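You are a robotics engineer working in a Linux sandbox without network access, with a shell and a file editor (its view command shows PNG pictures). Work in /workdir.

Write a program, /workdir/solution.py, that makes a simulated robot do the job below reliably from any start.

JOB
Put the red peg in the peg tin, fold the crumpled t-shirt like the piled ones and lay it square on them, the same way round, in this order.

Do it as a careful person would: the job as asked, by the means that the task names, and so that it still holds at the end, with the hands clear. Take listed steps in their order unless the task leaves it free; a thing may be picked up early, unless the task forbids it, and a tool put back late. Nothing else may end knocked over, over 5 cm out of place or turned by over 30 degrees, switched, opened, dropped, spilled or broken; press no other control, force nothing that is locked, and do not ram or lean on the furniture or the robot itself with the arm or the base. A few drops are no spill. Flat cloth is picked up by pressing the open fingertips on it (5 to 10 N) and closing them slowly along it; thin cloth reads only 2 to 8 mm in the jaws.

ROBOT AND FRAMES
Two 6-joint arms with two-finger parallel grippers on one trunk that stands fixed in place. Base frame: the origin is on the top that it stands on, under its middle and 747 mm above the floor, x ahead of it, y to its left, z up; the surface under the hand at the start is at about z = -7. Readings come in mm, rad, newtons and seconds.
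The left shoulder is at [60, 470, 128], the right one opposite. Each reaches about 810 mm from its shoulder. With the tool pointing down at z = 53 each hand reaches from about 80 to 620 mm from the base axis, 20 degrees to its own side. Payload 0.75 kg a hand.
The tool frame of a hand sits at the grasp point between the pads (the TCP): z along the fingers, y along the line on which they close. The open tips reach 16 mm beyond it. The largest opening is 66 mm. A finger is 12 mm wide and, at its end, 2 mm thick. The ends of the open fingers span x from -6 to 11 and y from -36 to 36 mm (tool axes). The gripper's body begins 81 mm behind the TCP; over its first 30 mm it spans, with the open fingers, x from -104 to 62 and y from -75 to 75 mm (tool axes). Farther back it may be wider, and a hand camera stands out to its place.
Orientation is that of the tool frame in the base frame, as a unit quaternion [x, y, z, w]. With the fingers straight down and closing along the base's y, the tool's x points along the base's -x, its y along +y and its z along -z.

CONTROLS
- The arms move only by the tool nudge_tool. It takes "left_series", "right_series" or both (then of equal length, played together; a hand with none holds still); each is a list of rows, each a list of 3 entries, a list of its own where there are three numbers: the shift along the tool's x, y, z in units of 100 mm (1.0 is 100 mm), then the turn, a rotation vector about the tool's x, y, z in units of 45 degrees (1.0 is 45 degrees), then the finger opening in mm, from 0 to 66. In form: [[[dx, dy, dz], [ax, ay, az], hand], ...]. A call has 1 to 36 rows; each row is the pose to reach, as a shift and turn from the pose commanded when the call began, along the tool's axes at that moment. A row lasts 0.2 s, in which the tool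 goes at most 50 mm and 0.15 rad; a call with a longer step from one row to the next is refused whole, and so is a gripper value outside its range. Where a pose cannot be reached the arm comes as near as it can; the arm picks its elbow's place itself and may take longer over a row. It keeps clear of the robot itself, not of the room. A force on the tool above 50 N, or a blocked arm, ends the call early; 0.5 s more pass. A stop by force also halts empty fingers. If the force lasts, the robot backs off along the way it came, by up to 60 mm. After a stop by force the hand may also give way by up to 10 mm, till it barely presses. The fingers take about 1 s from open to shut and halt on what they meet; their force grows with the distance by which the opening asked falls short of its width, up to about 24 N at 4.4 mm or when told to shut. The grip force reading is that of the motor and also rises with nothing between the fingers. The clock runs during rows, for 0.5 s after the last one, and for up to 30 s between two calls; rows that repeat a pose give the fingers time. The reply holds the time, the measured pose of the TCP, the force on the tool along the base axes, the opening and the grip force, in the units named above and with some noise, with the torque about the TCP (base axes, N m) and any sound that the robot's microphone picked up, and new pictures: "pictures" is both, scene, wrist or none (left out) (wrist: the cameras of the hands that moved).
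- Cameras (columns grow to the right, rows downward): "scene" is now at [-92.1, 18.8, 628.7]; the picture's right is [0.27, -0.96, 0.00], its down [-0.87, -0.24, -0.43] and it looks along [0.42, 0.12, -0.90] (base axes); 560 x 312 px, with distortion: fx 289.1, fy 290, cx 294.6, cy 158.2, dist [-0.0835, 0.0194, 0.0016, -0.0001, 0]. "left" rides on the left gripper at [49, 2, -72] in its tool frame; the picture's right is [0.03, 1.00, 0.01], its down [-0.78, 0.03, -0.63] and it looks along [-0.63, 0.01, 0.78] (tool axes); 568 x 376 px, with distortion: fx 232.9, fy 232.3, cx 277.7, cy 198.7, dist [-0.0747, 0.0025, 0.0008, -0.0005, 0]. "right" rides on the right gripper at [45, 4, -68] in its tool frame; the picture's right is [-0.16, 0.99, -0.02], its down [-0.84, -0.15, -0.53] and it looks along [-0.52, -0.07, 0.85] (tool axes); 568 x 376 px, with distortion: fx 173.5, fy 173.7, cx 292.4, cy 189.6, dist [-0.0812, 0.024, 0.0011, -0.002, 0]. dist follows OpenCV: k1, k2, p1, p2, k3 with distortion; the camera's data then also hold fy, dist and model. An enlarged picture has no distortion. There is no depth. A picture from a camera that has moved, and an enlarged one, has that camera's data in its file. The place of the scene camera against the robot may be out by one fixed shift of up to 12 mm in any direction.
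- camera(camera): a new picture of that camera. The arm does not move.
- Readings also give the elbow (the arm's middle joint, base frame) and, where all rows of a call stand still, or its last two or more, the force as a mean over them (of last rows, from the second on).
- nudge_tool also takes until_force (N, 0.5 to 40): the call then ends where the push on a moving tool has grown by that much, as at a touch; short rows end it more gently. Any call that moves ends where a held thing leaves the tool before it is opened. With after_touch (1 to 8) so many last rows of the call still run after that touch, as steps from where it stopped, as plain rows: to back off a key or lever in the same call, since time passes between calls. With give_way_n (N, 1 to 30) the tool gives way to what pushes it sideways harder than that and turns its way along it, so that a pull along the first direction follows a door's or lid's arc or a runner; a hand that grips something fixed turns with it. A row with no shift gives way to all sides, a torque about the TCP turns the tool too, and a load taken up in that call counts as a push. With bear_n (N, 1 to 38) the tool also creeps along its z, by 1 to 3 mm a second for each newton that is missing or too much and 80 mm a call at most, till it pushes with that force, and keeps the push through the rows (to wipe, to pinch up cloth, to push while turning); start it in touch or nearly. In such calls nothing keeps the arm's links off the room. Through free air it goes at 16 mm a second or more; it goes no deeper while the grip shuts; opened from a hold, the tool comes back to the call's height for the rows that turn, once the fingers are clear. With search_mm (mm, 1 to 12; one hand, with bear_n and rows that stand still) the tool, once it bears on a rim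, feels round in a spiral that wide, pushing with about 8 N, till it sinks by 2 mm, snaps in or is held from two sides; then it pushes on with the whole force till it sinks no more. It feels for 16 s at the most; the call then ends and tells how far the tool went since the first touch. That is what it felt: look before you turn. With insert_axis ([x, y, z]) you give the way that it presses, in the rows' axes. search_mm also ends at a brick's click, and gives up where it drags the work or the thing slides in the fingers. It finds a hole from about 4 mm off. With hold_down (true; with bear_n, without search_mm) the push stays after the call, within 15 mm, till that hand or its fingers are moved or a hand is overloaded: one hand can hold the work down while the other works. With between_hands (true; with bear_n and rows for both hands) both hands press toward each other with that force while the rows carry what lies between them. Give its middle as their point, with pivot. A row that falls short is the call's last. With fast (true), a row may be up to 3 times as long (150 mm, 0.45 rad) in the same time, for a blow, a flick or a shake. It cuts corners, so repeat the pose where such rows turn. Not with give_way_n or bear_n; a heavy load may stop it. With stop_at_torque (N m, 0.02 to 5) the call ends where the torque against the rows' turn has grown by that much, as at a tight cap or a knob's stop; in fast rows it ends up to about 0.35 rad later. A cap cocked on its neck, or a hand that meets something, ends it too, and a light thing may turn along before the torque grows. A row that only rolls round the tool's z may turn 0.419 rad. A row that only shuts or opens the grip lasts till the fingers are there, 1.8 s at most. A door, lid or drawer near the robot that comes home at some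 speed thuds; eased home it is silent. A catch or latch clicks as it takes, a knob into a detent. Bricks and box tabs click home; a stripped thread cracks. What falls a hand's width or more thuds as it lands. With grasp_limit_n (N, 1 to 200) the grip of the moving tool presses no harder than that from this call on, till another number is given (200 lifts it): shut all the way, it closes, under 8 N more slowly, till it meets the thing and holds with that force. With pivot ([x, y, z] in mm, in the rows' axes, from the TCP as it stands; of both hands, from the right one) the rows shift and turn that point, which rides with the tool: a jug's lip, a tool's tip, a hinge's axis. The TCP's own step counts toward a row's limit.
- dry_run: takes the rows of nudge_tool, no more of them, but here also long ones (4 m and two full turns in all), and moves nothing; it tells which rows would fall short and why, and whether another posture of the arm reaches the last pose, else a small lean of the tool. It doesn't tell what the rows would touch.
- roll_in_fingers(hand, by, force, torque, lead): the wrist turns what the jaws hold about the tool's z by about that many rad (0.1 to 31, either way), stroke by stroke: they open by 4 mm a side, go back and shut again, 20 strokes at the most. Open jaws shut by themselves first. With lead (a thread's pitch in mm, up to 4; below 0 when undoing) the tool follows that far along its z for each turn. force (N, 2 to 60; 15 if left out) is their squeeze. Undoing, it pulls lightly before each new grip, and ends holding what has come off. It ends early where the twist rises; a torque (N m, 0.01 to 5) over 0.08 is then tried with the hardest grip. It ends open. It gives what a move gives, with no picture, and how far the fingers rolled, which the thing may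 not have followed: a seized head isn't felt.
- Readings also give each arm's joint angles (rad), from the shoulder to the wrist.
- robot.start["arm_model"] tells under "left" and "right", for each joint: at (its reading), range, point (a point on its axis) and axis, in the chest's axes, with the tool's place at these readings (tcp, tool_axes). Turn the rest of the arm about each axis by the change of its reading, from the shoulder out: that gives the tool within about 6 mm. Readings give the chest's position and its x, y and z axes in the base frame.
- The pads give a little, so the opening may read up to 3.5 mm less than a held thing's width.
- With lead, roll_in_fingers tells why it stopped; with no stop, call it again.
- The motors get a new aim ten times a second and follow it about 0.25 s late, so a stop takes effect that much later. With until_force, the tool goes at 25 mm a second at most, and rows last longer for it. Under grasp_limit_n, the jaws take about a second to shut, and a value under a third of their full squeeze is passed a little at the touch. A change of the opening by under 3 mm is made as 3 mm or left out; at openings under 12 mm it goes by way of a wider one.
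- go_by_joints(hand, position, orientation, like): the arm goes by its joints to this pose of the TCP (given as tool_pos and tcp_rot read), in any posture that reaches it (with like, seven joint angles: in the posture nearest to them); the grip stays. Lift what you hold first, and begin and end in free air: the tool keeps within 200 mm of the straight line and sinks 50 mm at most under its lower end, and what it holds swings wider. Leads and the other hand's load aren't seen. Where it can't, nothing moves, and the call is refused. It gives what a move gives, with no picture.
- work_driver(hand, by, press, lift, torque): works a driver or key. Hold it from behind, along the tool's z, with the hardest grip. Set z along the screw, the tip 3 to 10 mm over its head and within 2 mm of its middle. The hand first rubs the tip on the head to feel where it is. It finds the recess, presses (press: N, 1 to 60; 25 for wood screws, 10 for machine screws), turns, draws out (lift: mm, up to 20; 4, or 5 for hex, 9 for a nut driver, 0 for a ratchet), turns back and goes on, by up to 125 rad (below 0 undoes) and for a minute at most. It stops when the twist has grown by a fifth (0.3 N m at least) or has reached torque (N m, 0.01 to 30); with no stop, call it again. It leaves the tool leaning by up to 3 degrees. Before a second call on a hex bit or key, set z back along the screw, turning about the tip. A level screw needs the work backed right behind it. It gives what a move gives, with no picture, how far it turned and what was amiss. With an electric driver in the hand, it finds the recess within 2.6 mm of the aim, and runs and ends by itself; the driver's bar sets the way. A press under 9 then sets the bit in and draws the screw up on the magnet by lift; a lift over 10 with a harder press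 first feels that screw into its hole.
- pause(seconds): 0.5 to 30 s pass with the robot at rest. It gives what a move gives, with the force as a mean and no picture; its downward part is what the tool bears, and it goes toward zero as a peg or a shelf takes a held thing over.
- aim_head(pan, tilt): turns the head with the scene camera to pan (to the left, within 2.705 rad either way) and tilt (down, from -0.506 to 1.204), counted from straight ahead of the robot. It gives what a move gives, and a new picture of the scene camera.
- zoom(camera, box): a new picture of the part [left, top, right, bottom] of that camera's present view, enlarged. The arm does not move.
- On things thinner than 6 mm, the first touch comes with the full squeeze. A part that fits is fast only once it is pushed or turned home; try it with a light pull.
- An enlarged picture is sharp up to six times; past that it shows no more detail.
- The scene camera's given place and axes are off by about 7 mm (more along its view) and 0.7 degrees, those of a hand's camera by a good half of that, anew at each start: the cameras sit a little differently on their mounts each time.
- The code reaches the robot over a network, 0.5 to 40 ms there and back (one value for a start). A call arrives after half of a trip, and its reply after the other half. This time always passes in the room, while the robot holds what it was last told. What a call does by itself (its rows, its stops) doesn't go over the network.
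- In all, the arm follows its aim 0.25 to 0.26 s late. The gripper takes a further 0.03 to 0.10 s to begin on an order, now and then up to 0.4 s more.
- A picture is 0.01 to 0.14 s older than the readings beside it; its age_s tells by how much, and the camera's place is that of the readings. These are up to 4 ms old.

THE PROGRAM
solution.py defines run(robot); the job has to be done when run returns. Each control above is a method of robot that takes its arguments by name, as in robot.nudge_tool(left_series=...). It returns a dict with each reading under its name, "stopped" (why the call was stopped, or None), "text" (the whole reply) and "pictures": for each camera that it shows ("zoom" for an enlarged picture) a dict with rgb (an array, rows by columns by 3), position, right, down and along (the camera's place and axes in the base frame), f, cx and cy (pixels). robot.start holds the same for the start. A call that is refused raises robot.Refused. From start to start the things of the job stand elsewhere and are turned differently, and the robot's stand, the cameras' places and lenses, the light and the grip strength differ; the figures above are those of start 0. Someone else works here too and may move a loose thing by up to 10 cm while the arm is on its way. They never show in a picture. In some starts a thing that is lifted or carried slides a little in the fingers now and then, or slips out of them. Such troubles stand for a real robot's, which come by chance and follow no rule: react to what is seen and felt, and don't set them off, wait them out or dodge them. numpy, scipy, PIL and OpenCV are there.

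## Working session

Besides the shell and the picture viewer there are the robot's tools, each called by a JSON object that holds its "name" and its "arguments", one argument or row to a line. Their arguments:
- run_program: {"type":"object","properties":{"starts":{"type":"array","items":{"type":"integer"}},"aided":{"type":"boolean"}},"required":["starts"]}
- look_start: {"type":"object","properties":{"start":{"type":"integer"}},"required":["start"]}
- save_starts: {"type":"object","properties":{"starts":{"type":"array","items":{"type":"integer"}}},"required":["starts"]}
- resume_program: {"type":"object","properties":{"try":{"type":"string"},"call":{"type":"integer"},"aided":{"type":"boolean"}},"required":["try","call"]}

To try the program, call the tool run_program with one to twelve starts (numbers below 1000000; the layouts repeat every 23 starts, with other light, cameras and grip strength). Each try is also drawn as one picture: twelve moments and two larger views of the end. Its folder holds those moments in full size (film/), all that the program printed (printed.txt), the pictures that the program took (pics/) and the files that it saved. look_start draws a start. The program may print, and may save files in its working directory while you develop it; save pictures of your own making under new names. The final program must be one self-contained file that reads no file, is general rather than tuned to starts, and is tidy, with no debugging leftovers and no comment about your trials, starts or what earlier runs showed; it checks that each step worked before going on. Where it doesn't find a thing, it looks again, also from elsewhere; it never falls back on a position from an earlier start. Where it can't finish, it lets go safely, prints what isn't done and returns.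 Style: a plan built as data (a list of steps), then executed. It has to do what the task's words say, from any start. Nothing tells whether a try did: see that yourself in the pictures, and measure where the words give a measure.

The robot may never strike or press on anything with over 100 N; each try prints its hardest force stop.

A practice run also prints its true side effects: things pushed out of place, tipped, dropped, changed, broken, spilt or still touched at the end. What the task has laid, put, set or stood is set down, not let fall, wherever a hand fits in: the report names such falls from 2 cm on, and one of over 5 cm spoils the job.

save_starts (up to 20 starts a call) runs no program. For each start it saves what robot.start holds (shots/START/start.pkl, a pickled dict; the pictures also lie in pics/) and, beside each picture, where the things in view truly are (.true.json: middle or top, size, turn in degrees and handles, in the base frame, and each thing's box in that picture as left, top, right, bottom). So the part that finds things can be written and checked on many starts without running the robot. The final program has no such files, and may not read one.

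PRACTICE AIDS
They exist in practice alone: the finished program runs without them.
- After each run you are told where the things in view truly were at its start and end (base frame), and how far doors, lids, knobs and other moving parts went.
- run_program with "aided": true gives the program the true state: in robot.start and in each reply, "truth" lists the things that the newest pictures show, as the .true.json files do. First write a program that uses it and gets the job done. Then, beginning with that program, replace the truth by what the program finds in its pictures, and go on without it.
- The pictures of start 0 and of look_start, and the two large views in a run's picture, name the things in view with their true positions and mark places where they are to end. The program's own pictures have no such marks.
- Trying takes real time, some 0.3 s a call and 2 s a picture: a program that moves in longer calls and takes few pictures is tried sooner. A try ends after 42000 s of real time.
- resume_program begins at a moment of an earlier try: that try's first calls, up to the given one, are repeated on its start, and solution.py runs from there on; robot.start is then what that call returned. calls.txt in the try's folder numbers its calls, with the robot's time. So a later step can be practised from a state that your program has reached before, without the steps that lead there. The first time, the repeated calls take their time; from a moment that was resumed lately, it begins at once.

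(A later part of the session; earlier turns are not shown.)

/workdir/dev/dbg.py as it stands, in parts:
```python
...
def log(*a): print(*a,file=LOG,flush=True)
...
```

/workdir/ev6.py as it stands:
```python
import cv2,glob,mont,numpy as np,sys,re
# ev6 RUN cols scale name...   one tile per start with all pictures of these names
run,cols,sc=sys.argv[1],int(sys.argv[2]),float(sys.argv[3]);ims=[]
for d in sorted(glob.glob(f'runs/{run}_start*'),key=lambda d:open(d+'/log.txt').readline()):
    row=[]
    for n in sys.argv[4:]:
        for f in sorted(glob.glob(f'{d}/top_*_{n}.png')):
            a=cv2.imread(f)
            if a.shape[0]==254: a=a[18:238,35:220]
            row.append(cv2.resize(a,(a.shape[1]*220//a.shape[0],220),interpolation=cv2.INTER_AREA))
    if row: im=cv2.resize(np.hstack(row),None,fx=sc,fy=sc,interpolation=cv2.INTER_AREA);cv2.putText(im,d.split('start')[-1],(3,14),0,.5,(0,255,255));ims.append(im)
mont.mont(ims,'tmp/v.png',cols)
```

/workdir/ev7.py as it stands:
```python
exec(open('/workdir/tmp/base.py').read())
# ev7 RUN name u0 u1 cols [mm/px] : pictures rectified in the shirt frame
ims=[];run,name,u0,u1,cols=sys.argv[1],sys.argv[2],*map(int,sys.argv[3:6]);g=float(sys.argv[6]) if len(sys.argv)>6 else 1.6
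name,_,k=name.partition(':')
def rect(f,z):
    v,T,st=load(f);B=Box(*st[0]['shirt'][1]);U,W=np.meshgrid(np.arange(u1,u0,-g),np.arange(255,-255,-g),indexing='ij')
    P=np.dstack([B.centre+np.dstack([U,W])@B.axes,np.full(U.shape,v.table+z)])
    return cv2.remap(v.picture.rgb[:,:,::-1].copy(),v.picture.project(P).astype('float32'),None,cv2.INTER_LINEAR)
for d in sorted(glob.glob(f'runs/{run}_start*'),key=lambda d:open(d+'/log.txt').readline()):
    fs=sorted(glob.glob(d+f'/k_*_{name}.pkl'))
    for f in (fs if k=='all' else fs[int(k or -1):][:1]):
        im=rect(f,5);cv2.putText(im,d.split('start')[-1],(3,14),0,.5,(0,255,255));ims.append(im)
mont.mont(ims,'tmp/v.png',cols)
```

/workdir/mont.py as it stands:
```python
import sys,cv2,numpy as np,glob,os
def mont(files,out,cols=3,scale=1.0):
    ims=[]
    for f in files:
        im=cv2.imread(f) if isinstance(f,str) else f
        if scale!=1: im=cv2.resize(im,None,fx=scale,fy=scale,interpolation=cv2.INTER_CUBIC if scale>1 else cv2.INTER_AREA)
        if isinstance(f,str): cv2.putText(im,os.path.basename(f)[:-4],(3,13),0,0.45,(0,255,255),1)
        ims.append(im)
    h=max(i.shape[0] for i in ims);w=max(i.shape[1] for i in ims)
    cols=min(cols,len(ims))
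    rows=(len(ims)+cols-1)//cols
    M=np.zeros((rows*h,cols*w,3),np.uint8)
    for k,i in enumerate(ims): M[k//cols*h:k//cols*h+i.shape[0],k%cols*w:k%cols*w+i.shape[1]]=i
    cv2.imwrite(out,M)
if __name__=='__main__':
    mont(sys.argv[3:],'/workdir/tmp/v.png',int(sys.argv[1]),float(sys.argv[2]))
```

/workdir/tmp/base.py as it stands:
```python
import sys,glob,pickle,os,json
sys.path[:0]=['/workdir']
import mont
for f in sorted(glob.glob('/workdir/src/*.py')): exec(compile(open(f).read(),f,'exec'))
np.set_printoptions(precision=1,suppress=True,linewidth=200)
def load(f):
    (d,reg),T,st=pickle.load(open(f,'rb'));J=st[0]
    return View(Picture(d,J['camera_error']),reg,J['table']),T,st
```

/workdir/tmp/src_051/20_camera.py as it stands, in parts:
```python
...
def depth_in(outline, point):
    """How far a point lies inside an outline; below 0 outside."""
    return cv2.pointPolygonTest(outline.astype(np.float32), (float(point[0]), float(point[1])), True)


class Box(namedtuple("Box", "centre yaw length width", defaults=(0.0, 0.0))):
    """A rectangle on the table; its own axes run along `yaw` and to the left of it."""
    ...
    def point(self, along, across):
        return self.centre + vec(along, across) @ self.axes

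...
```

View /workdir/tmp/v.png

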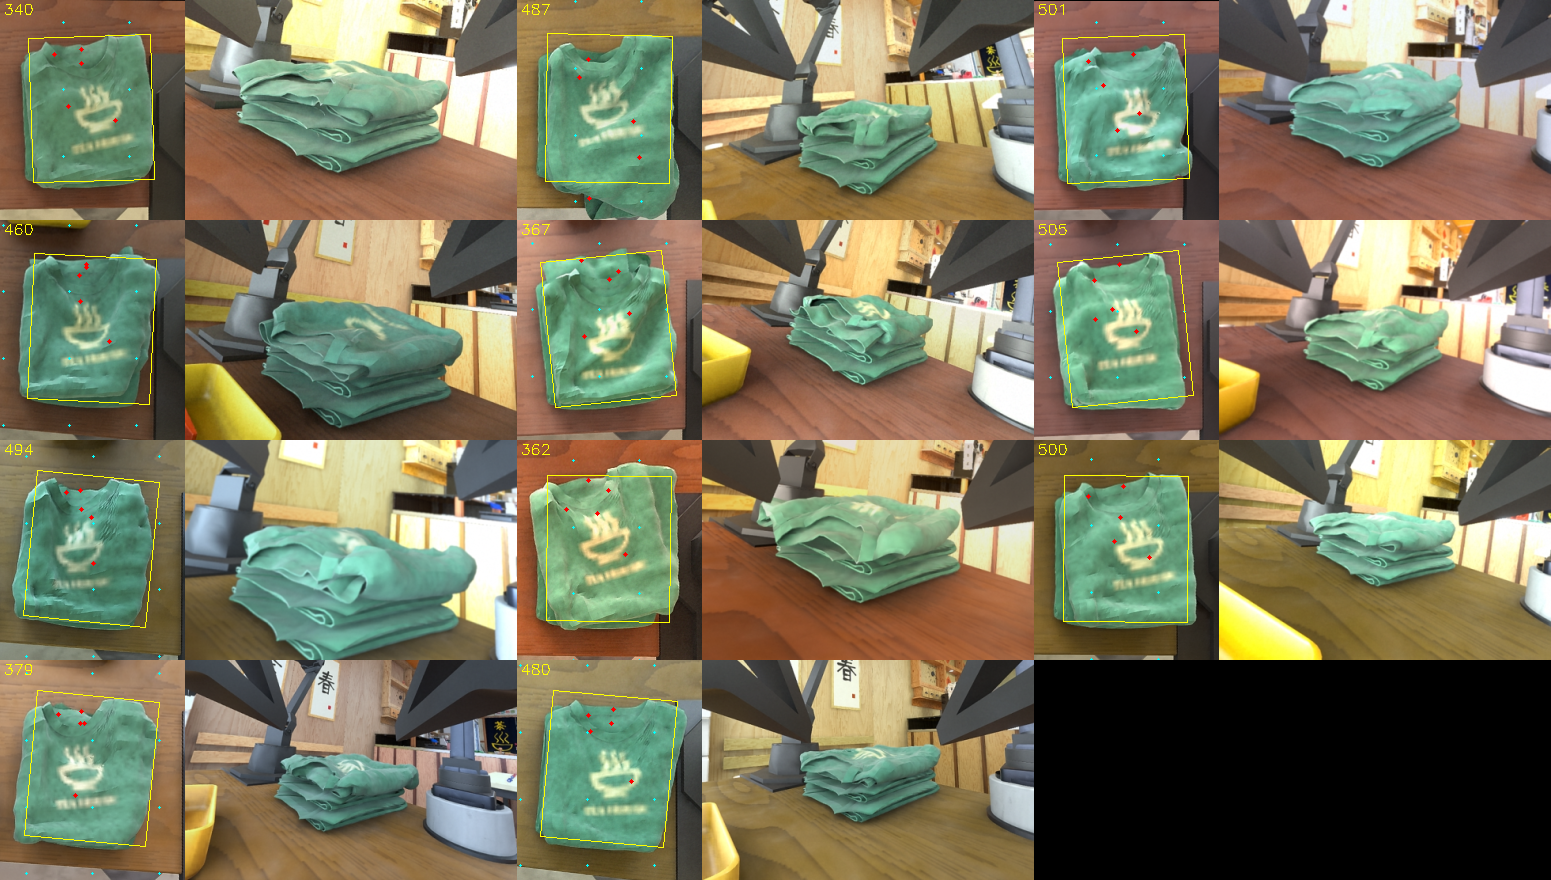

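```bash
cd /workdir && python3 - <<'E'
exec(open('/workdir/tmp/base.py').read())
v,T,st=load(sorted(glob.glob('runs/051_start480/k_*_final.pkl'))[-1])
for k,t in T.items():
    if 'shirt' in k: print(k,t)
E
for d in runs/051_start*; do echo $d $(head -1 $d/log.txt); grep -h 'bite\|pull\|TROU\|short' $d/log.txt | tr -d "'" | sed 's/np.float64//g' | cut -c1-90 | tr '\n' ';'; echo; grep stretch $d/log.txt | tail -1; done; python3 ev7.py 051 lay_on_pile -25 265 4
```

```text
green t-shirt {'name': 'green t-shirt', 'centre': [29.0, -230.0, 50.0], 'corners': [[-65.0, -137.0, 59.0], [-74.0, -292.0, 62.0], [126.0, -334.0, 62.0], [139.0, -150.0, 36.0]], 'top_z': 75.0, 'own_corners': [[126.0, -201.0, 39.0], [114.0, -236.0, 41.0], [102.0, -204.0, 41.0], [26.0, -266.0, 52.0]], 'lies_open': 0.28, 'neck': [135.0, -239.0, 42.0]}
folded green t-shirt {'name': 'folded green t-shirt', 'centre': [39.0, -232.0, 26.0], 'size': [189.0, 229.0, 21.0], 'yaw': -95.0, 'tilt': 0, 'foot_top_z': [16.0, 37.0]}
folded green t-shirt2 {'name': 'folded green t-shirt', 'centre': [50.0, -229.0, 5.0], 'size': [189.0, 229.0, 21.0], 'yaw': -98.0, 'tilt': 0, 'foot_top_z': [-7.0, 18.0]}
runs/051_start340 {'smooth': 0, 'waistx': 14, 'twist': -30, 'drapes': [{}]}
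   bite 3 {left: 2.5};   bite 3 {right: 3.2};   bite 3 {left: 3.4, right: 3.2};   bite 3 {left: 4.0, right: 3.6};   bite 3 {left: 6.8, right: 3.6};
   stretch 293 142 140 [4.0, 3.6] 21.1
runs/051_start362 {'smooth': 1, 'waistx': 14, 'twist': -30, 'drapes': [{}]}
   bite 3 {left: 2.2};   bite 3 {right: 3.5};   bite 3 {left: 3.4, right: 3.4};   bite 3 {left: 2.6, right: 3.0};   bite 3 {left: 4.5, right: 3.0};   pull {left: (18.302632681221837), right: (5.0)};   bite 3 {left: 4.3, right: 3.4};   bite 2 {left: 6.7};
   stretch 309 142 140 [2.6, 3.0] 21.6
runs/051_start367 {'smooth': 0, 'waistx': 8, 'twist': -30, 'drapes': [{}]}
   bite 3 {left: 2.9};   bite 3 {right: 5.1};   bite 3 {left: 2.3, right: 2.7};   bite 2 {left: 3.6};   bite 3 {left: 3.6, right: 4.4};   bite 3 {left: 6.7, right: 3.0};   bite 2 {right: 6.8};
   stretch 293 136 134 [3.6, 4.4] 20.1
runs/051_start379 {'smooth': 1, 'waistx': 8, 'twist': -30, 'drapes': [{}]}
   bite 3 {left: 3.8};   bite 3 {right: 6.8};   bite 3 {left: 4.6, right: 3.5};   bite 3 {left: 3.0, right: 2.4};   bite 2 {right: 3.5};   bite 3 {left: 4.1, right: 1.9};   pull {left: (34.70060649546781), right: (31.163838690206035)};   bite 3 {left: 4.3, right: 2.2};   bite 2 {left: 7.0, right: 6.2};
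   stretch 299 136 133 [3.0, 3.5] 22.9
runs/051_start460 {'smooth': 0, 'waistx': 8, 'twist': -30, 'drapes': [{}]}
   bite 3 {left: 3.1};   bite 3 {right: 5.1};   bite 3 {left: 4.1, right: 2.0};   bite 2 {right: 4.1};   bite 3 {left: 3.1, right: 3.4};   bite 3 {left: 6.5, right: 7.1};
   stretch 310 136 135 [3.1, 3.4] 19.0
runs/051_start480 {'smooth': 1, 'waistx': 8, 'twist': -30, 'drapes': [{}]}
   bite 3 {left: 3.0};   bite 3 {right: 3.6};   bite 3 {left: 3.2, right: 3.4};   bite 3 {left: 3.0, right: 3.2};   bite 3 {left: 3.2, right: 2.8};   pull {left: (32.957128916556826), right: (5.0)};   bite 3 {left: 6.0, right: 6.0};
   stretch 310 136 136 [3.0, 3.2] 19.9
runs/051_start487 {'smooth': 0, 'waistx': 14, 'twist': -30, 'drapes': [{}]}
   bite 3 {left: 3.7};   bite 3 {right: 3.7};   bite 3 {left: 2.7, right: 2.7};   bite 3 {left: 3.1, right: 3.1};   bite 3 {left: 0.0, right: 6.5};   bite 2 {left: 1.7};   bite 1 {left: 5.1};
   stretch 294 142 140 [3.1, 3.1] 24.8
runs/051_start488 {'smooth': 1, 'waistx': 14, 'twist': -30, 'drapes': [{}]}
   bite 3 {left: 4.5};   bite 3 {right: 4.2};TROUBLE lay_by_hem the hem does not lie open;   bite 3 {left: 3.3};   bite 3 {right: 4.8};TROUBLE lay_by_hem the hem does not lie open;   bite 3 {left: 3.3};   bite 3 {right: 3.3};TROUBLE lay_by_hem the hem does not lie open;   bite 3 {left: 3.6};   bite 3 {right: 3.6};TROUBLE lay_by_hem the hem does not lie open;
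runs/051_start494 {'smooth': 1, 'waistx': 14, 'twist': -30, 'drapes': [{}]}
   bite 3 {left: 2.4};   bite 3 {right: 3.4};   bite 3 {left: 2.5, right: 2.4};   bite 2 {left: 2.7, right: 2.9};   bite 3 {left: 3.1, right: 3.0};   bite 3 {left: 3.1, right: 2.5};   pull {left: (35.0), right: (19.593661715848327)};   bite 3 {left: 3.8, right: 3.1};   bite 2 {left: 7.6, right: 4.6};
   stretch 291 142 135 [3.1, 3.0] 24.2
runs/051_start500 {'smooth': 1, 'waistx': 8, 'twist': -30, 'drapes': [{}]}
   bite 3 {left: 2.2};   bite 3 {right: 3.6};   bite 3 {left: 2.8, right: 2.8};   bite 3 {left: 3.0, right: 3.0};   bite 3 {left: 4.2, right: 3.2};   pull {left: (34.50054727522871), right: (5.0)};   bite 3 {left: 6.8, right: 6.2};
   stretch 311 136 136 [3.0, 3.0] 20.7
runs/051_start501 {'smooth': 0, 'waistx': 14, 'twist': -30, 'drapes': [{}]}
   bite 3 {left: 2.6};   bite 3 {right: 6.0};   bite 3 {left: 3.9, right: 4.2};   bite 3 {left: 3.4, right: 3.1};   bite 3 {left: 6.2, right: 6.5};
   stretch 285 140 136 [3.4, 3.1] 26.5
runs/051_start505 {'smooth': 0, 'waistx': 8, 'twist': -30, 'drapes': [{}]}
   bite 3 {left: 3.5};   bite 3 {right: 3.9};   bite 3 {left: 3.1, right: 3.1};   bite 3 {left: 3.1, right: 2.7};   bite 3 {left: 5.9, right: 3.1};   bite 2 {right: 5.9};
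   stretch 305 136 136 [3.1, 2.7] 20.3
```

View /workdir/tmp/v.png

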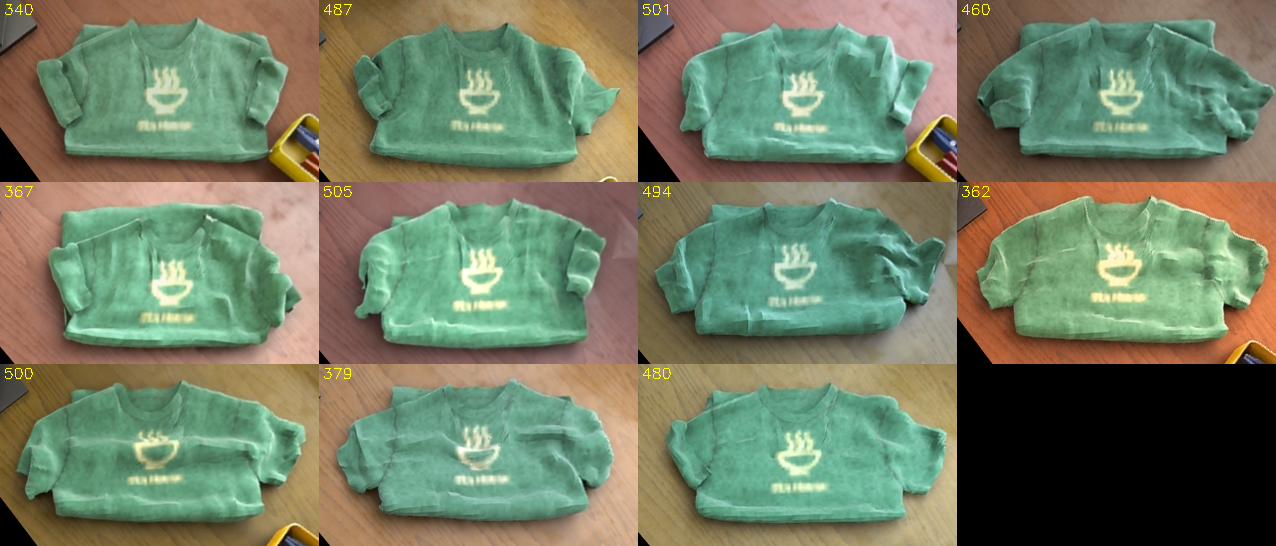

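```bash
cd /workdir && cat ev2.py ev5.py; python3 ev2.py 051 fold_in_half lay_on_pile over down final | cut -c1-200; python3 ev5.py 051
```

```text
exec(open('/workdir/tmp/base.py').read())
import re
i=lambda a:str(np.round(a).astype(int).tolist()).replace(' ','')
for name in sys.argv[2:]:
  print(name,'(hemL hemR slvR slvL neck)')
  for d in sorted(glob.glob(f'/workdir/runs/{sys.argv[1]}_start*'),key=lambda d:int(re.findall(r'start(\d+)',d)[0])):
    fs=sorted(glob.glob(d+f'/k_*_{name}.pkl'))
    if not fs: continue
    _,T,st=pickle.load(open(fs[-1],'rb'));s=T['green t-shirt'];P=np.array(s['own_corners']+[s['neck']]);z=st[0]['table']
    B=Box(*st[0]['shirt'][1]);ex=''
    if name in('over','down','laid','final'):
        B=Box(*st[0]['pile'][1]);z+=41
    for h in HANDS:
        t=st[3][h+'_tool_pos']+16*Rotation.from_quat(st[3][h+'_tcp_rot']).apply(UP)+st[2][h]
        if abs(t[1])<420: ex+=' '+h[0]+i(np.r_[B.local(t[:2]),t[2]-z])+str(st[3][h+'_opening'])
    print(d.split('start')[-1],i(np.c_[B.local(P[:,:2]),P[:,2]-z]),'top',round(s['top_z']-z),ex)
exec(open('/workdir/tmp/base.py').read())
import re
i=lambda a:str(np.round(np.nan_to_num(a)).astype(int).tolist()).replace(' ','')
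for d in sorted(glob.glob(f'/workdir/runs/{sys.argv[1]}_start*'),key=lambda d:int(re.findall(r'start(\d+)',d)[0])):
    L=open(d+'/log.txt').read();sides=re.findall(r'^side (.*)',L,re.M)+['fin']*3
    for k,f in enumerate(sorted(glob.glob(d+'/k_*_laid.pkl')+glob.glob(d+'/k_*_final.pkl'))):
        v,T,st=load(f);B=Box(*st[0]['pile'][1]);B=B._replace(yaw=wrap(B.yaw,180))
        sh=Shape([o for o in v.footprints(v.cloth(),PILE_HEIGHT+17) if area(o)>1500],B)
        print(d.split('start')[-1],sides[k],'R',i([sh.side('right',u,u+25) for u in range(75,-101,-25)]),*(['rear',i([sh.end(-1,a,a+25) for a in range(50,-101,-25)]),'front',i([sh.end(1,a,a+25) for a in range(50,-101,-25)]),'y',round(B.centre[1])] if 'final' in f else []))
fold_in_half (hemL hemR slvR slvL neck)
340 [[-217,122,17],[-229,-132,22],[82,-120,55],[92,169,35],[143,-18,1]] top 58 
362 [[-207,130,10],[-211,-146,23],[31,-217,39],[63,204,1],[130,-36,3]] top 58 
367 [[-212,122,6],[-224,-141,20],[88,-137,20],[86,156,22],[138,-4,2]] top 32 
379 [[-210,134,17],[-205,-129,14],[59,-210,13],[77,215,5],[137,-6,3]] top 33 
460 [[-262,131,19],[-259,-118,23],[58,-223,3],[50,241,8],[130,-2,8]] top 31 
480 [[-203,124,17],[-213,-138,14],[52,-219,8],[85,152,21],[134,-19,1]] top 28 
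487 [[-181,148,29],[-200,-132,18],[30,-193,22],[86,161,24],[135,-11,6]] top 43 
494 [[-214,122,16],[-213,-130,15],[76,-128,14],[58,214,3],[121,-14,1]] top 31 
500 [[-252,124,15],[-261,-130,19],[54,-238,23],[82,217,9],[145,-24,6]] top 35 
501 [[-205,146,13],[-204,-126,11],[66,-158,33],[96,194,5],[133,-53,1]] top 47 
505 [[-200,133,10],[-205,-135,15],[70,-115,14],[61,224,7],[132,-25,4]] top 33 
lay_on_pile (hemL hemR slvR slvL neck)
340 [[218,131,2],[193,-156,1],[157,-158,25],[157,174,23],[218,-2,5]] top 25 
362 [[201,127,1],[158,-141,1],[139,-237,5],[119,197,0],[224,0,3]] top 26 
367 [[204,148,2],[208,-158,2],[74,-198,0],[151,150,24],[192,-17,6]] top 34 
379 [[215,125,1],[196,-134,1],[123,-167,1],[126,204,14],[222,0,5]] top 26 
460 [[206,149,2],[217,-139,2],[119,-226,3],[106,226,3],[206,-1,11]] top 30 
480 [[209,144,1],[200,-142,1],[142,-228,7],[160,192,19],[216,4,4]] top 23 
487 [[180,151,3],[189,-130,3],[123,-203,3],[167,196,33],[226,17,3]] top 33 
494 [[214,131,1],[194,-133,4],[163,-216,11],[113,208,2],[218,6,6]] top 26 
500 [[210,135,1],[168,-140,1],[147,-227,5],[104,202,0],[218,15,5]] top 29 
501 [[194,135,1],[171,-121,1],[159,-181,15],[112,164,1],[213,-11,4]] top 32 
505 [[196,138,4],[173,-137,1],[173,-156,25],[96,183,0],[222,-2,3]] top 36 
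over (hemL hemR slvR slvL neck)
340 [[85,73,302],[57,105,100],[11,65,24],[-29,87,216],[91,61,272]] top 362  l[66,78,339]6.5 r[-96,56,352]3.4
362 [[65,58,317],[54,84,107],[56,31,45],[-20,75,234],[98,59,290]] top 358  l[59,78,332]6.7 r[-101,55,350]2.9
367 [[103,74,280],[64,83,102],[-44,70,40],[14,90,216],[69,56,256]] top 364  l[63,75,335]6.3 r[-89,58,349]6.7
379 [[74,71,316],[77,117,125],[55,52,57],[-40,97,245],[86,62,298]] top 361  l[43,74,341]7.0 r[-95,57,340]5.1
460 [[83,80,295],[95,115,127],[24,58,48],[-17,114,233],[90,65,289]] top 363  l[61,80,340]6.1 r[-94,61,344]6.5
480 [[82,62,300],[71,81,96],[34,47,29],[-13,95,214],[96,59,277]] top 354  l[66,75,335]5.0 r[-97,62,343]4.8
487 [[-63,72,176],[-103,93,48],[30,62,45],[-15,111,210],[89,86,278]] top 358  l[34,80,336]4.8 r[-97,58,346]6.1
494 [[77,67,311],[83,109,122],[43,41,58],[-17,85,222],[83,60,297]] top 359  l[44,72,343]7.2 r[-88,50,335]4.5
500 [[85,69,317],[38,92,84],[26,56,22],[-17,91,224],[95,59,269]] top 356  l[77,81,340]6.4 r[-101,55,348]3.8
501 [[76,71,304],[25,118,82],[-38,46,23],[-17,93,226],[76,60,243]] top 365  l[64,77,336]5.7 r[-97,58,351]4.9
505 [[81,67,300],[19,114,107],[-6,36,37],[-8,96,224],[98,65,264]] top 370  l[71,76,336]5.5 r[-97,58,348]5.9
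down (hemL hemR slvR slvL neck)
340 [[89,-39,147],[71,9,15],[11,35,1],[-16,-48,50],[99,-49,122]] top 192  l[70,-35,181]6.5 r[-88,-85,184]3.4
362 [[69,-52,170],[60,13,14],[91,-1,13],[-2,-58,76],[105,-49,148]] top 194  l[64,-36,182]6.6 r[-92,-86,183]2.9
367 [[111,-38,138],[93,-22,2],[-3,34,8],[33,-34,66],[88,-60,112]] top 202  l[69,-39,190]6.3 r[-82,-87,184]6.5
379 [[82,-41,155],[68,19,13],[67,21,4],[-33,-43,80],[94,-46,137]] top 202  l[49,-42,181]7.0 r[-87,-83,184]4.9
460 [[91,-39,143],[98,19,3],[46,19,12],[-2,-33,69],[103,-50,139]] top 204  l[62,-36,188]6.1 r[-85,-80,184]6.5
480 [[84,-48,149],[75,1,11],[60,33,4],[-7,-40,55],[101,-50,127]] top 195  l[66,-37,182]5.0 r[-91,-79,183]4.6
487 [[-67,-62,19],[-126,26,-26],[52,43,7],[1,-25,56],[91,-20,136]] top 204  l[30,-38,190]4.8 r[-89,-83,185]6.1
494 [[84,-44,149],[62,21,2],[51,7,2],[-12,-44,62],[92,-52,136]] top 200  l[50,-43,183]7.2 r[-79,-87,183]4.3
500 [[85,-41,159],[51,-2,24],[16,18,1],[-11,-54,59],[102,-57,114]] top 195  l[80,-33,180]6.4 r[-90,-89,184]3.6
501 [[78,-41,152],[42,34,2],[-25,14,1],[-7,-40,64],[89,-59,93]] top 200  l[68,-37,181]5.5 r[-89,-84,187]4.7
505 [[88,-45,147],[23,30,36],[38,16,1],[6,-38,62],[110,-49,113]] top 209  l[77,-37,182]5.5 r[-91,-84,184]5.9
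final (hemL hemR slvR slvL neck)
340 [[89,54,10],[74,14,2],[11,35,1],[-13,-35,18],[95,12,4]] top 38 
362 [[65,64,7],[59,17,4],[93,1,5],[-2,-25,20],[108,32,3]] top 45 
367 [[112,30,8],[91,-23,6],[-2,37,2],[26,-33,10],[80,-9,18]] top 56 
379 [[83,57,5],[73,17,4],[72,23,1],[-37,21,12],[91,24,7]] top 44 
460 [[86,22,4],[102,13,3],[47,19,10],[-11,-28,25],[98,13,13]] top 60 
480 [[83,38,2],[75,2,4],[60,33,4],[-10,-35,15],[96,1,5]] top 38 
487 [[-67,-47,12],[-129,26,-26],[52,45,3],[-12,-37,8],[79,32,11]] top 46 
494 [[87,46,4],[63,22,2],[52,6,1],[-16,-5,28],[92,26,6]] top 40 
500 [[84,57,3],[52,8,9],[16,18,1],[-6,-35,15],[100,5,3]] top 45 
501 [[79,53,2],[42,32,2],[-25,14,1],[-2,-21,12],[88,-15,3]] top 57 
505 [[83,39,2],[25,44,21],[38,16,1],[1,-16,14],[103,0,2]] top 53 
340 fin R [82,85,90,91,92,93,90,24]
340 fin R [83,85,91,93,92,93,92,85] rear [-110,-109,-112,-110,-109,-105,-91] front [104,101,103,107,112,115,82] y -243
362 fin R [98,101,103,103,105,99,41,-3]
362 fin R [98,102,103,104,105,105,107,98] rear [-114,-112,-112,-112,-110,-107,-92] front [105,110,110,130,134,132,129] y -254
367 fin R [92,96,91,93,97,95,89,91]
367 fin R [92,96,91,94,98,96,91,93] rear [-109,-110,-111,-111,-109,-106,-95] front [116,118,113,118,123,113,88] y -214
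379 fin R [84,94,93,90,91,91,86,76]
379 fin R [84,94,93,90,90,88,85,75] rear [-109,-110,-112,-112,-111,-108,-59] front [98,93,88,112,114,112,84] y -198
460 fin R [98,90,82,86,86,84,54,5]
460 fin R [98,96,89,89,88,86,75,73] rear [-109,-111,-111,-111,-110,-106,-36] front [111,108,111,113,124,121,104] y -233
480 fin R [110,108,105,101,97,73,22,-21]
480 fin R [110,109,105,101,97,94,94,88] rear [-114,-115,-115,-114,-113,-113,-99] front [102,99,99,99,106,114,111] y -232
487 fin R [96,96,98,99,97,99,61,0]
487 fin R [96,98,98,100,99,101,101,109] rear [-121,-122,-160,-157,-156,-156,-148] front [101,93,90,98,117,117,113] y -251
494 fin R [70,80,87,88,83,85,82,76]
494 fin R [72,80,87,90,85,86,83,78] rear [-110,-112,-113,-113,-112,-108,-67] front [105,94,95,107,111,110,62] y -198
500 fin R [92,100,103,101,105,106,68,7]
500 fin R [92,99,100,101,105,106,108,108] rear [-110,-112,-112,-112,-110,-107,-108] front [103,98,102,109,119,118,106] y -252
501 fin R [81,92,94,94,92,84,87,19]
501 fin R [81,92,91,94,92,84,96,95] rear [-113,-111,-112,-110,-109,-105,-95] front [98,95,91,92,98,100,72] y -244
505 fin R [67,76,77,78,78,77,76,76]
505 fin R [68,76,77,78,78,77,77,79] rear [-109,-111,-112,-114,-117,-120,-110] front [107,103,103,103,110,109,76] y -213
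```

```bash
cd /workdir && python3 ev6.py 051 3 0.95 over down laid
```

```text
(no output)
```

View /workdir/tmp/v.png

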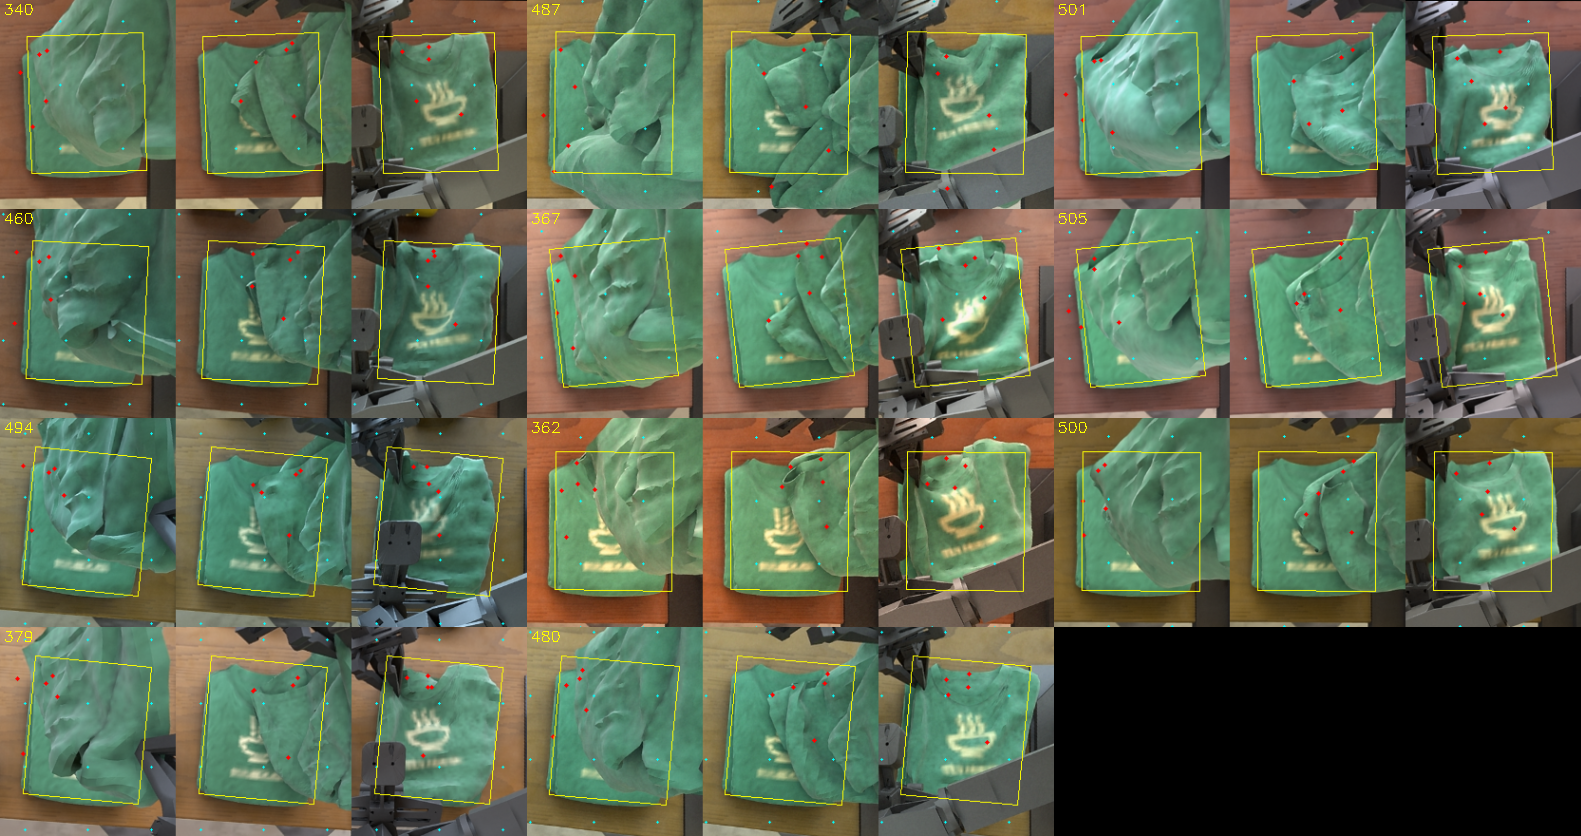

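```bash
cd /workdir && ls runs/051_start488/top_*; grep 'shirt\|tips\|hem ' runs/051_start488/log.txt | grep -v '^#' | sed 's/np.float64//g; s/array//g' | cut -c1-330; python3 - <<'E'
import cv2,glob,mont
ims=[]
for f in sorted(glob.glob('runs/051_start488/top_*')):
    a=cv2.imread(f);a=cv2.resize(a,(a.shape[1]*300//a.shape[0],300),interpolation=cv2.INTER_AREA);cv2.putText(a,f.split('top_')[1][:-4],(3,14),0,.5,(0,255,255));ims.append(a)
mont.mont(ims,'tmp/v.png',3)
E
```

```text
runs/051_start488/top_01_take_sleeves.png
runs/051_start488/top_02_take_sleeves.png
runs/051_start488/top_03_lay_by_hem.png
runs/051_start488/top_04_take_sleeves.png
runs/051_start488/top_05_take_sleeves.png
runs/051_start488/top_06_lay_by_hem.png
runs/051_start488/top_07_take_sleeves.png
runs/051_start488/top_08_take_sleeves.png
runs/051_start488/top_09_lay_by_hem.png
runs/051_start488/top_10_take_sleeves.png
runs/051_start488/top_11_take_sleeves.png
runs/051_start488/top_12_lay_by_hem.png
   shirt take_sleeves [[136, 195, -7], [122, 260, -7], [113, 301, -3], [160, 116, -7], [157, 316, -6]] 0.24 65.0
   shirt take_sleeves [[525, 124, 59], [331, 91, -6], [365, 159, -2], [487, 125, 324], [525, 155, 128]] 0.17 365.0
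tips [Tip(point=([327.5, 104.3]), outward=([-1. ,  0.2]), angle=(85.47952418466213))] [327.5 104.3]
   shirt lay_by_hem [[348, 81, 9], [211, -144, -6], [449, 6, -5], [147, 292, 4], [329, 239, -6]] 0.6 28.0
hem {'left': ([386.3, 230.5]), 'right': ([461.6,  -3.5])} 245.91194628703113
TROUBLE lay_by_hem the hem does not lie open
   shirt take_sleeves [[348, 81, 9], [211, -144, -6], [449, 6, -5], [147, 292, 4], [329, 239, -6]] 0.6 28.0
   shirt take_sleeves [[577, 45, 83], [344, 62, -6], [473, 94, -7], [482, 129, 343], [472, 153, 142]] 0.15 366.0
tips [Tip(point=([336.5,  71.5]), outward=([-0.9, -0.3]), angle=(64.82900248248217))] [336.5  71.5]
   shirt lay_by_hem [[418, 61, 5], [224, -156, 3], [512, -12, -1], [167, 287, 7], [396, 224, -6]] 0.61 27.0
hem {'left': ([454.1, 214.1]), 'right': ([527.6, -19.8])} 245.17972033009138
TROUBLE lay_by_hem the hem does not lie open
   shirt take_sleeves [[418, 61, 5], [224, -156, 3], [512, -12, -1], [167, 287, 7], [396, 224, -6]] 0.61 27.0
   shirt take_sleeves [[556, 115, 73], [508, 113, 337], [473, 53, 8], [329, 153, -7], [435, 102, -6]] 0.18 348.0
tips [Tip(point=([332.7, 178.7]), outward=([0.1, 1. ]), angle=(89.79621449017765)), Tip(point=([290., 151.]), outward=([-1. ,  0.2]), angle=(91.65178381775195))] [290. 151.]
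   shirt lay_by_hem [[332, 107, -6], [135, 290, -4], [471, 208, 0], [190, -122, -7], [411, -46, -5]] 0.67 23.0
hem {'left': ([482.3, 229.4]), 'right': ([463. , -24.4])} 254.5427007171485
TROUBLE lay_by_hem the hem does not lie open
   shirt take_sleeves [[332, 107, -6], [135, 290, -4], [471, 208, 0], [190, -122, -7], [411, -46, -5]] 0.67 23.0
   shirt take_sleeves [[543, 98, 110], [484, 125, 333], [511, 154, 37], [345, 49, -7], [564, 85, -6]] 0.22 365.0
tips [Tip(point=([338. ,  56.5]), outward=([-0.9, -0.3]), angle=(90.03926603632965)), Tip(point=([374.2, 119.7]), outward=([-0.3,  0.9]), angle=(124.78132745057655))] [338.   56.5]
   shirt lay_by_hem [[381, 136, -6], [174, 294, -5], [513, 218, 1], [208, -151, -7], [431, -32, -6]] 0.65 32.0
hem {'left': ([521.7, 239.2]), 'right': ([482.6, -12.4])} 254.61283062429675
TROUBLE lay_by_hem the hem does not lie open
```

View /workdir/tmp/v.png

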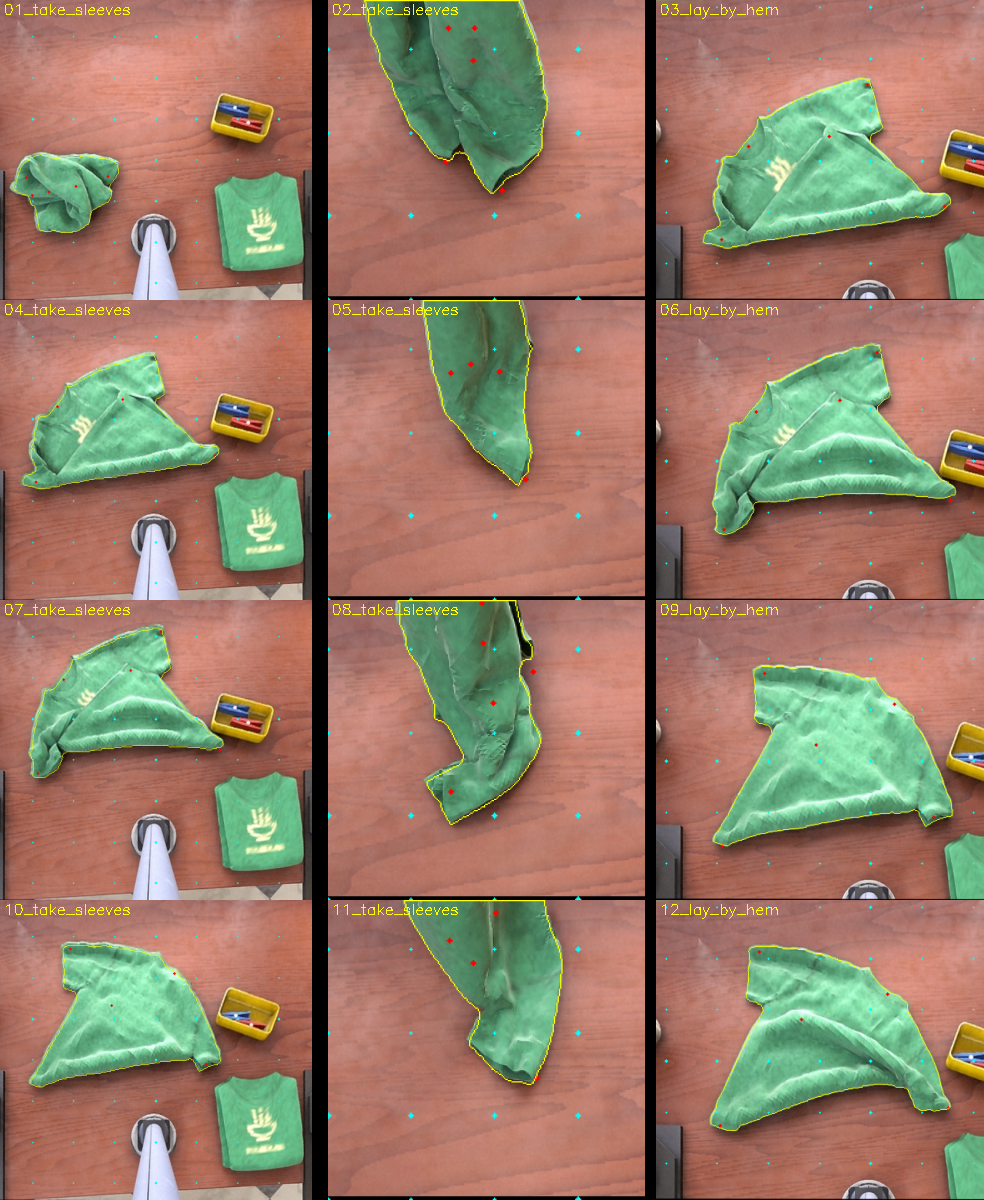

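```bash
cd /workdir; python3 - <<'E'
import glob,re
for d in sorted(glob.glob('runs/051_start*')):
    L=open(d+'/log.txt').read().split('\n')
    k=[i for i,l in enumerate(L) if l.startswith('places')]
    if not k: continue
    tb=[l for l in L if 'feel_table>bear' in l][-1]
    out=[]
    for l in L[k[-1]:]:
        if 'carry' in l: break
        if 'pinch>bear' in l or 'lay_on_pile>pinch' in l:
            out.append(' '.join(f"{h}{z} o{o} F{f}" for h,z,o,f in re.findall(r'([lr])\[[^\]]*?(-?\d+)\] o([\d.]+) F\[[^\]]*?(-?\d+)\]',l)))
    print(d[-3:],'table',re.findall(r'(-?\d+)\] o',tb),' | '.join(out))
E
```

```text
340 table ['-9'] l-2 o49.8 F10 | r-2 o49.8 F9 | l-2 o10.6 F4 r-3 o6.8 F1 | l21 o6.8 F-5 r10 o3.6 F-6
362 table ['-2'] l6 o50.4 F10 | r6 o49.9 F11 | l6 o5.8 F3 r6 o6.2 F1 | l30 o4.3 F-6 r18 o3.4 F-6 | l23 o4.3 F4 | l21 o49.9 F3 | l7 o50.1 F12 | l7 o7.0 F8 | l26 o6.7 F-6
367 table ['-2'] l2 o49.2 F8 | r11 o49.8 F9 | l2 o7.0 F7 r9 o3.0 F7 | l19 o6.7 F-6 r11 o3.0 F-5 | r11 o3.0 F6 | r10 o49.8 F6 | r10 o49.8 F10 | r10 o7.0 F8 | r11 o6.8 F-4
379 table ['-3'] l-2 o50.0 F8 | r6 o49.7 F9 | l-3 o4.3 F10 r5 o2.2 F8 | l15 o4.3 F-6 r6 o2.2 F-3 | l8 o4.3 F3 | r5 o2.2 F6 | l7 o49.7 F3 r6 o49.4 F6 | l-2 o49.4 F8 | r6 o49.7 F11 | l-2 o7.6 F8 r5 o6.2 F9 | l14 o7.0 F-7 r6 o6.2 F-2
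460 table ['-8'] l-5 o50.3 F10 | r-1 o50.0 F11 | l-5 o7.1 F10 r-1 o7.5 F10 | l12 o6.5 F-7 r0 o7.1 F-4
480 table ['-4'] l2 o50.2 F11 | r2 o49.8 F9 | l2 o6.2 F8 r1 o6.2 F7 | l18 o6.0 F-7 r2 o6.0 F-3
487 table ['-7'] l7 o49.6 F9 | r2 o50.0 F9 | l7 o0.0 F11 r2 o6.5 F8 | l24 o0.0 F-6 r2 o6.5 F-4 | l18 o0.0 F3 | l18 o50.0 F3 | l7 o50.0 F10 | l7 o1.7 F10 | l24 o1.7 F-6 | l18 o1.7 F3 | l17 o49.6 F4 | l1 o49.6 F12 | l0 o5.1 F9 | l18 o5.1 F-6
494 table ['-3'] l-2 o49.9 F9 | r6 o50.2 F11 | l-2 o3.9 F7 r5 o3.1 F8 | l15 o3.8 F-6 r6 o3.1 F-3 | l9 o3.8 F4 | r6 o3.1 F6 | l8 o50.1 F3 r6 o49.0 F7 | l-2 o50.2 F10 | r6 o49.4 F10 | l-2 o7.6 F9 r5 o6.0 F8 | l16 o7.6 F-7 r8 o4.6 F-2
500 table ['-2'] l6 o50.0 F11 | r6 o50.2 F10 | l6 o7.2 F8 r6 o6.4 F9 | l27 o6.8 F-6 r6 o6.2 F-3
501 table ['-9'] l-2 o50.2 F11 | r-2 o50.2 F12 | l-2 o7.0 F8 r-3 o6.5 F8 | l18 o6.2 F-6 r-2 o6.5 F-3
505 table ['-2'] l3 o49.9 F8 | r10 o49.5 F9 | l3 o9.0 F1 r9 o6.2 F2 | l25 o5.9 F-6 r23 o3.1 F-6 | r24 o3.1 F3 | r23 o49.5 F2 | r10 o49.5 F11 | r9 o5.9 F8 | r10 o5.9 F-4
```

```bash
cd /workdir && cat tmp/sh.py tmp/m1.py tmp/base.py; python3 - <<'E'
exec(open('/workdir/tmp/base.py').read())
exec(open('/workdir/tmp/sh.py').read())
import json
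for n in range(23):
    T={}
    for f in glob.glob(f'shots/{n}/pics/*.true.json'):
        for t in json.load(open(f)):
            T[t['name']]=t
    print(n,*[(k[:9],np.array(t['centre'][:2]).astype(int).tolist(),t.get('yaw'))+((t.get('size'),) if n==0 else ()) for k,t in T.items() if 'basket' in k or 'tin' in k or 'folded' in k])
for d in sorted(glob.glob('runs/051_start*')):
    fs=sorted(glob.glob(d+'/k_*_lay_on_pile.pkl'))
    if not fs: continue
    v,T,st=load(fs[-1]);B=Box(*st[0]['shirt'][1]);b=st[0]['basket']
    print(d[-3:],np.round(B.centre),B.yaw,'block in basket',round(depth_in(b,B.point(180+134,102))))
E
```

```text
exec(open('/workdir/tmp/base.py').read())
SH=sorted(int(d.split('/')[-1]) for d in glob.glob('/workdir/shots/*'))
def shot(n):
    d=pickle.load(open(f'/workdir/shots/{n}/start.pkl','rb'))['pictures']['scene'];T={}
    for t in json.load(open(f'/workdir/shots/{n}/pics/000_scene.true.json'))['things']:
        if 'centre' in t and not(t['name'].startswith('folded') and t['centre'][2]<16): T[t['name']]=t
    return d,T
exec(open('/workdir/tmp/mock.py').read())
import time
log=lambda *a:None
V['all']=len(sys.argv)==2
for n in map(int,sys.argv[1:]):
    t=time.time();print('#####',n,layout(n)[0][:2]);mock(n,[(lay_by_sleeves,SLV),(lay_by_hem,SLV),(fold_in_half,FLAT),(smooth_shoulders,HALF),(lay_on_pile,HALF)]);print(round(time.time()-t,1))
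import sys,glob,pickle,os,json
sys.path[:0]=['/workdir']
import mont
for f in sorted(glob.glob('/workdir/src/*.py')): exec(compile(open(f).read(),f,'exec'))
np.set_printoptions(precision=1,suppress=True,linewidth=200)
def load(f):
    (d,reg),T,st=pickle.load(open(f,'rb'));J=st[0]
    return View(Picture(d,J['camera_error']),reg,J['table']),T,stTraceback (most recent call last):
  File "<stdin>", line 8, in <module>
TypeError: string indices must be integers, not 'str'
```

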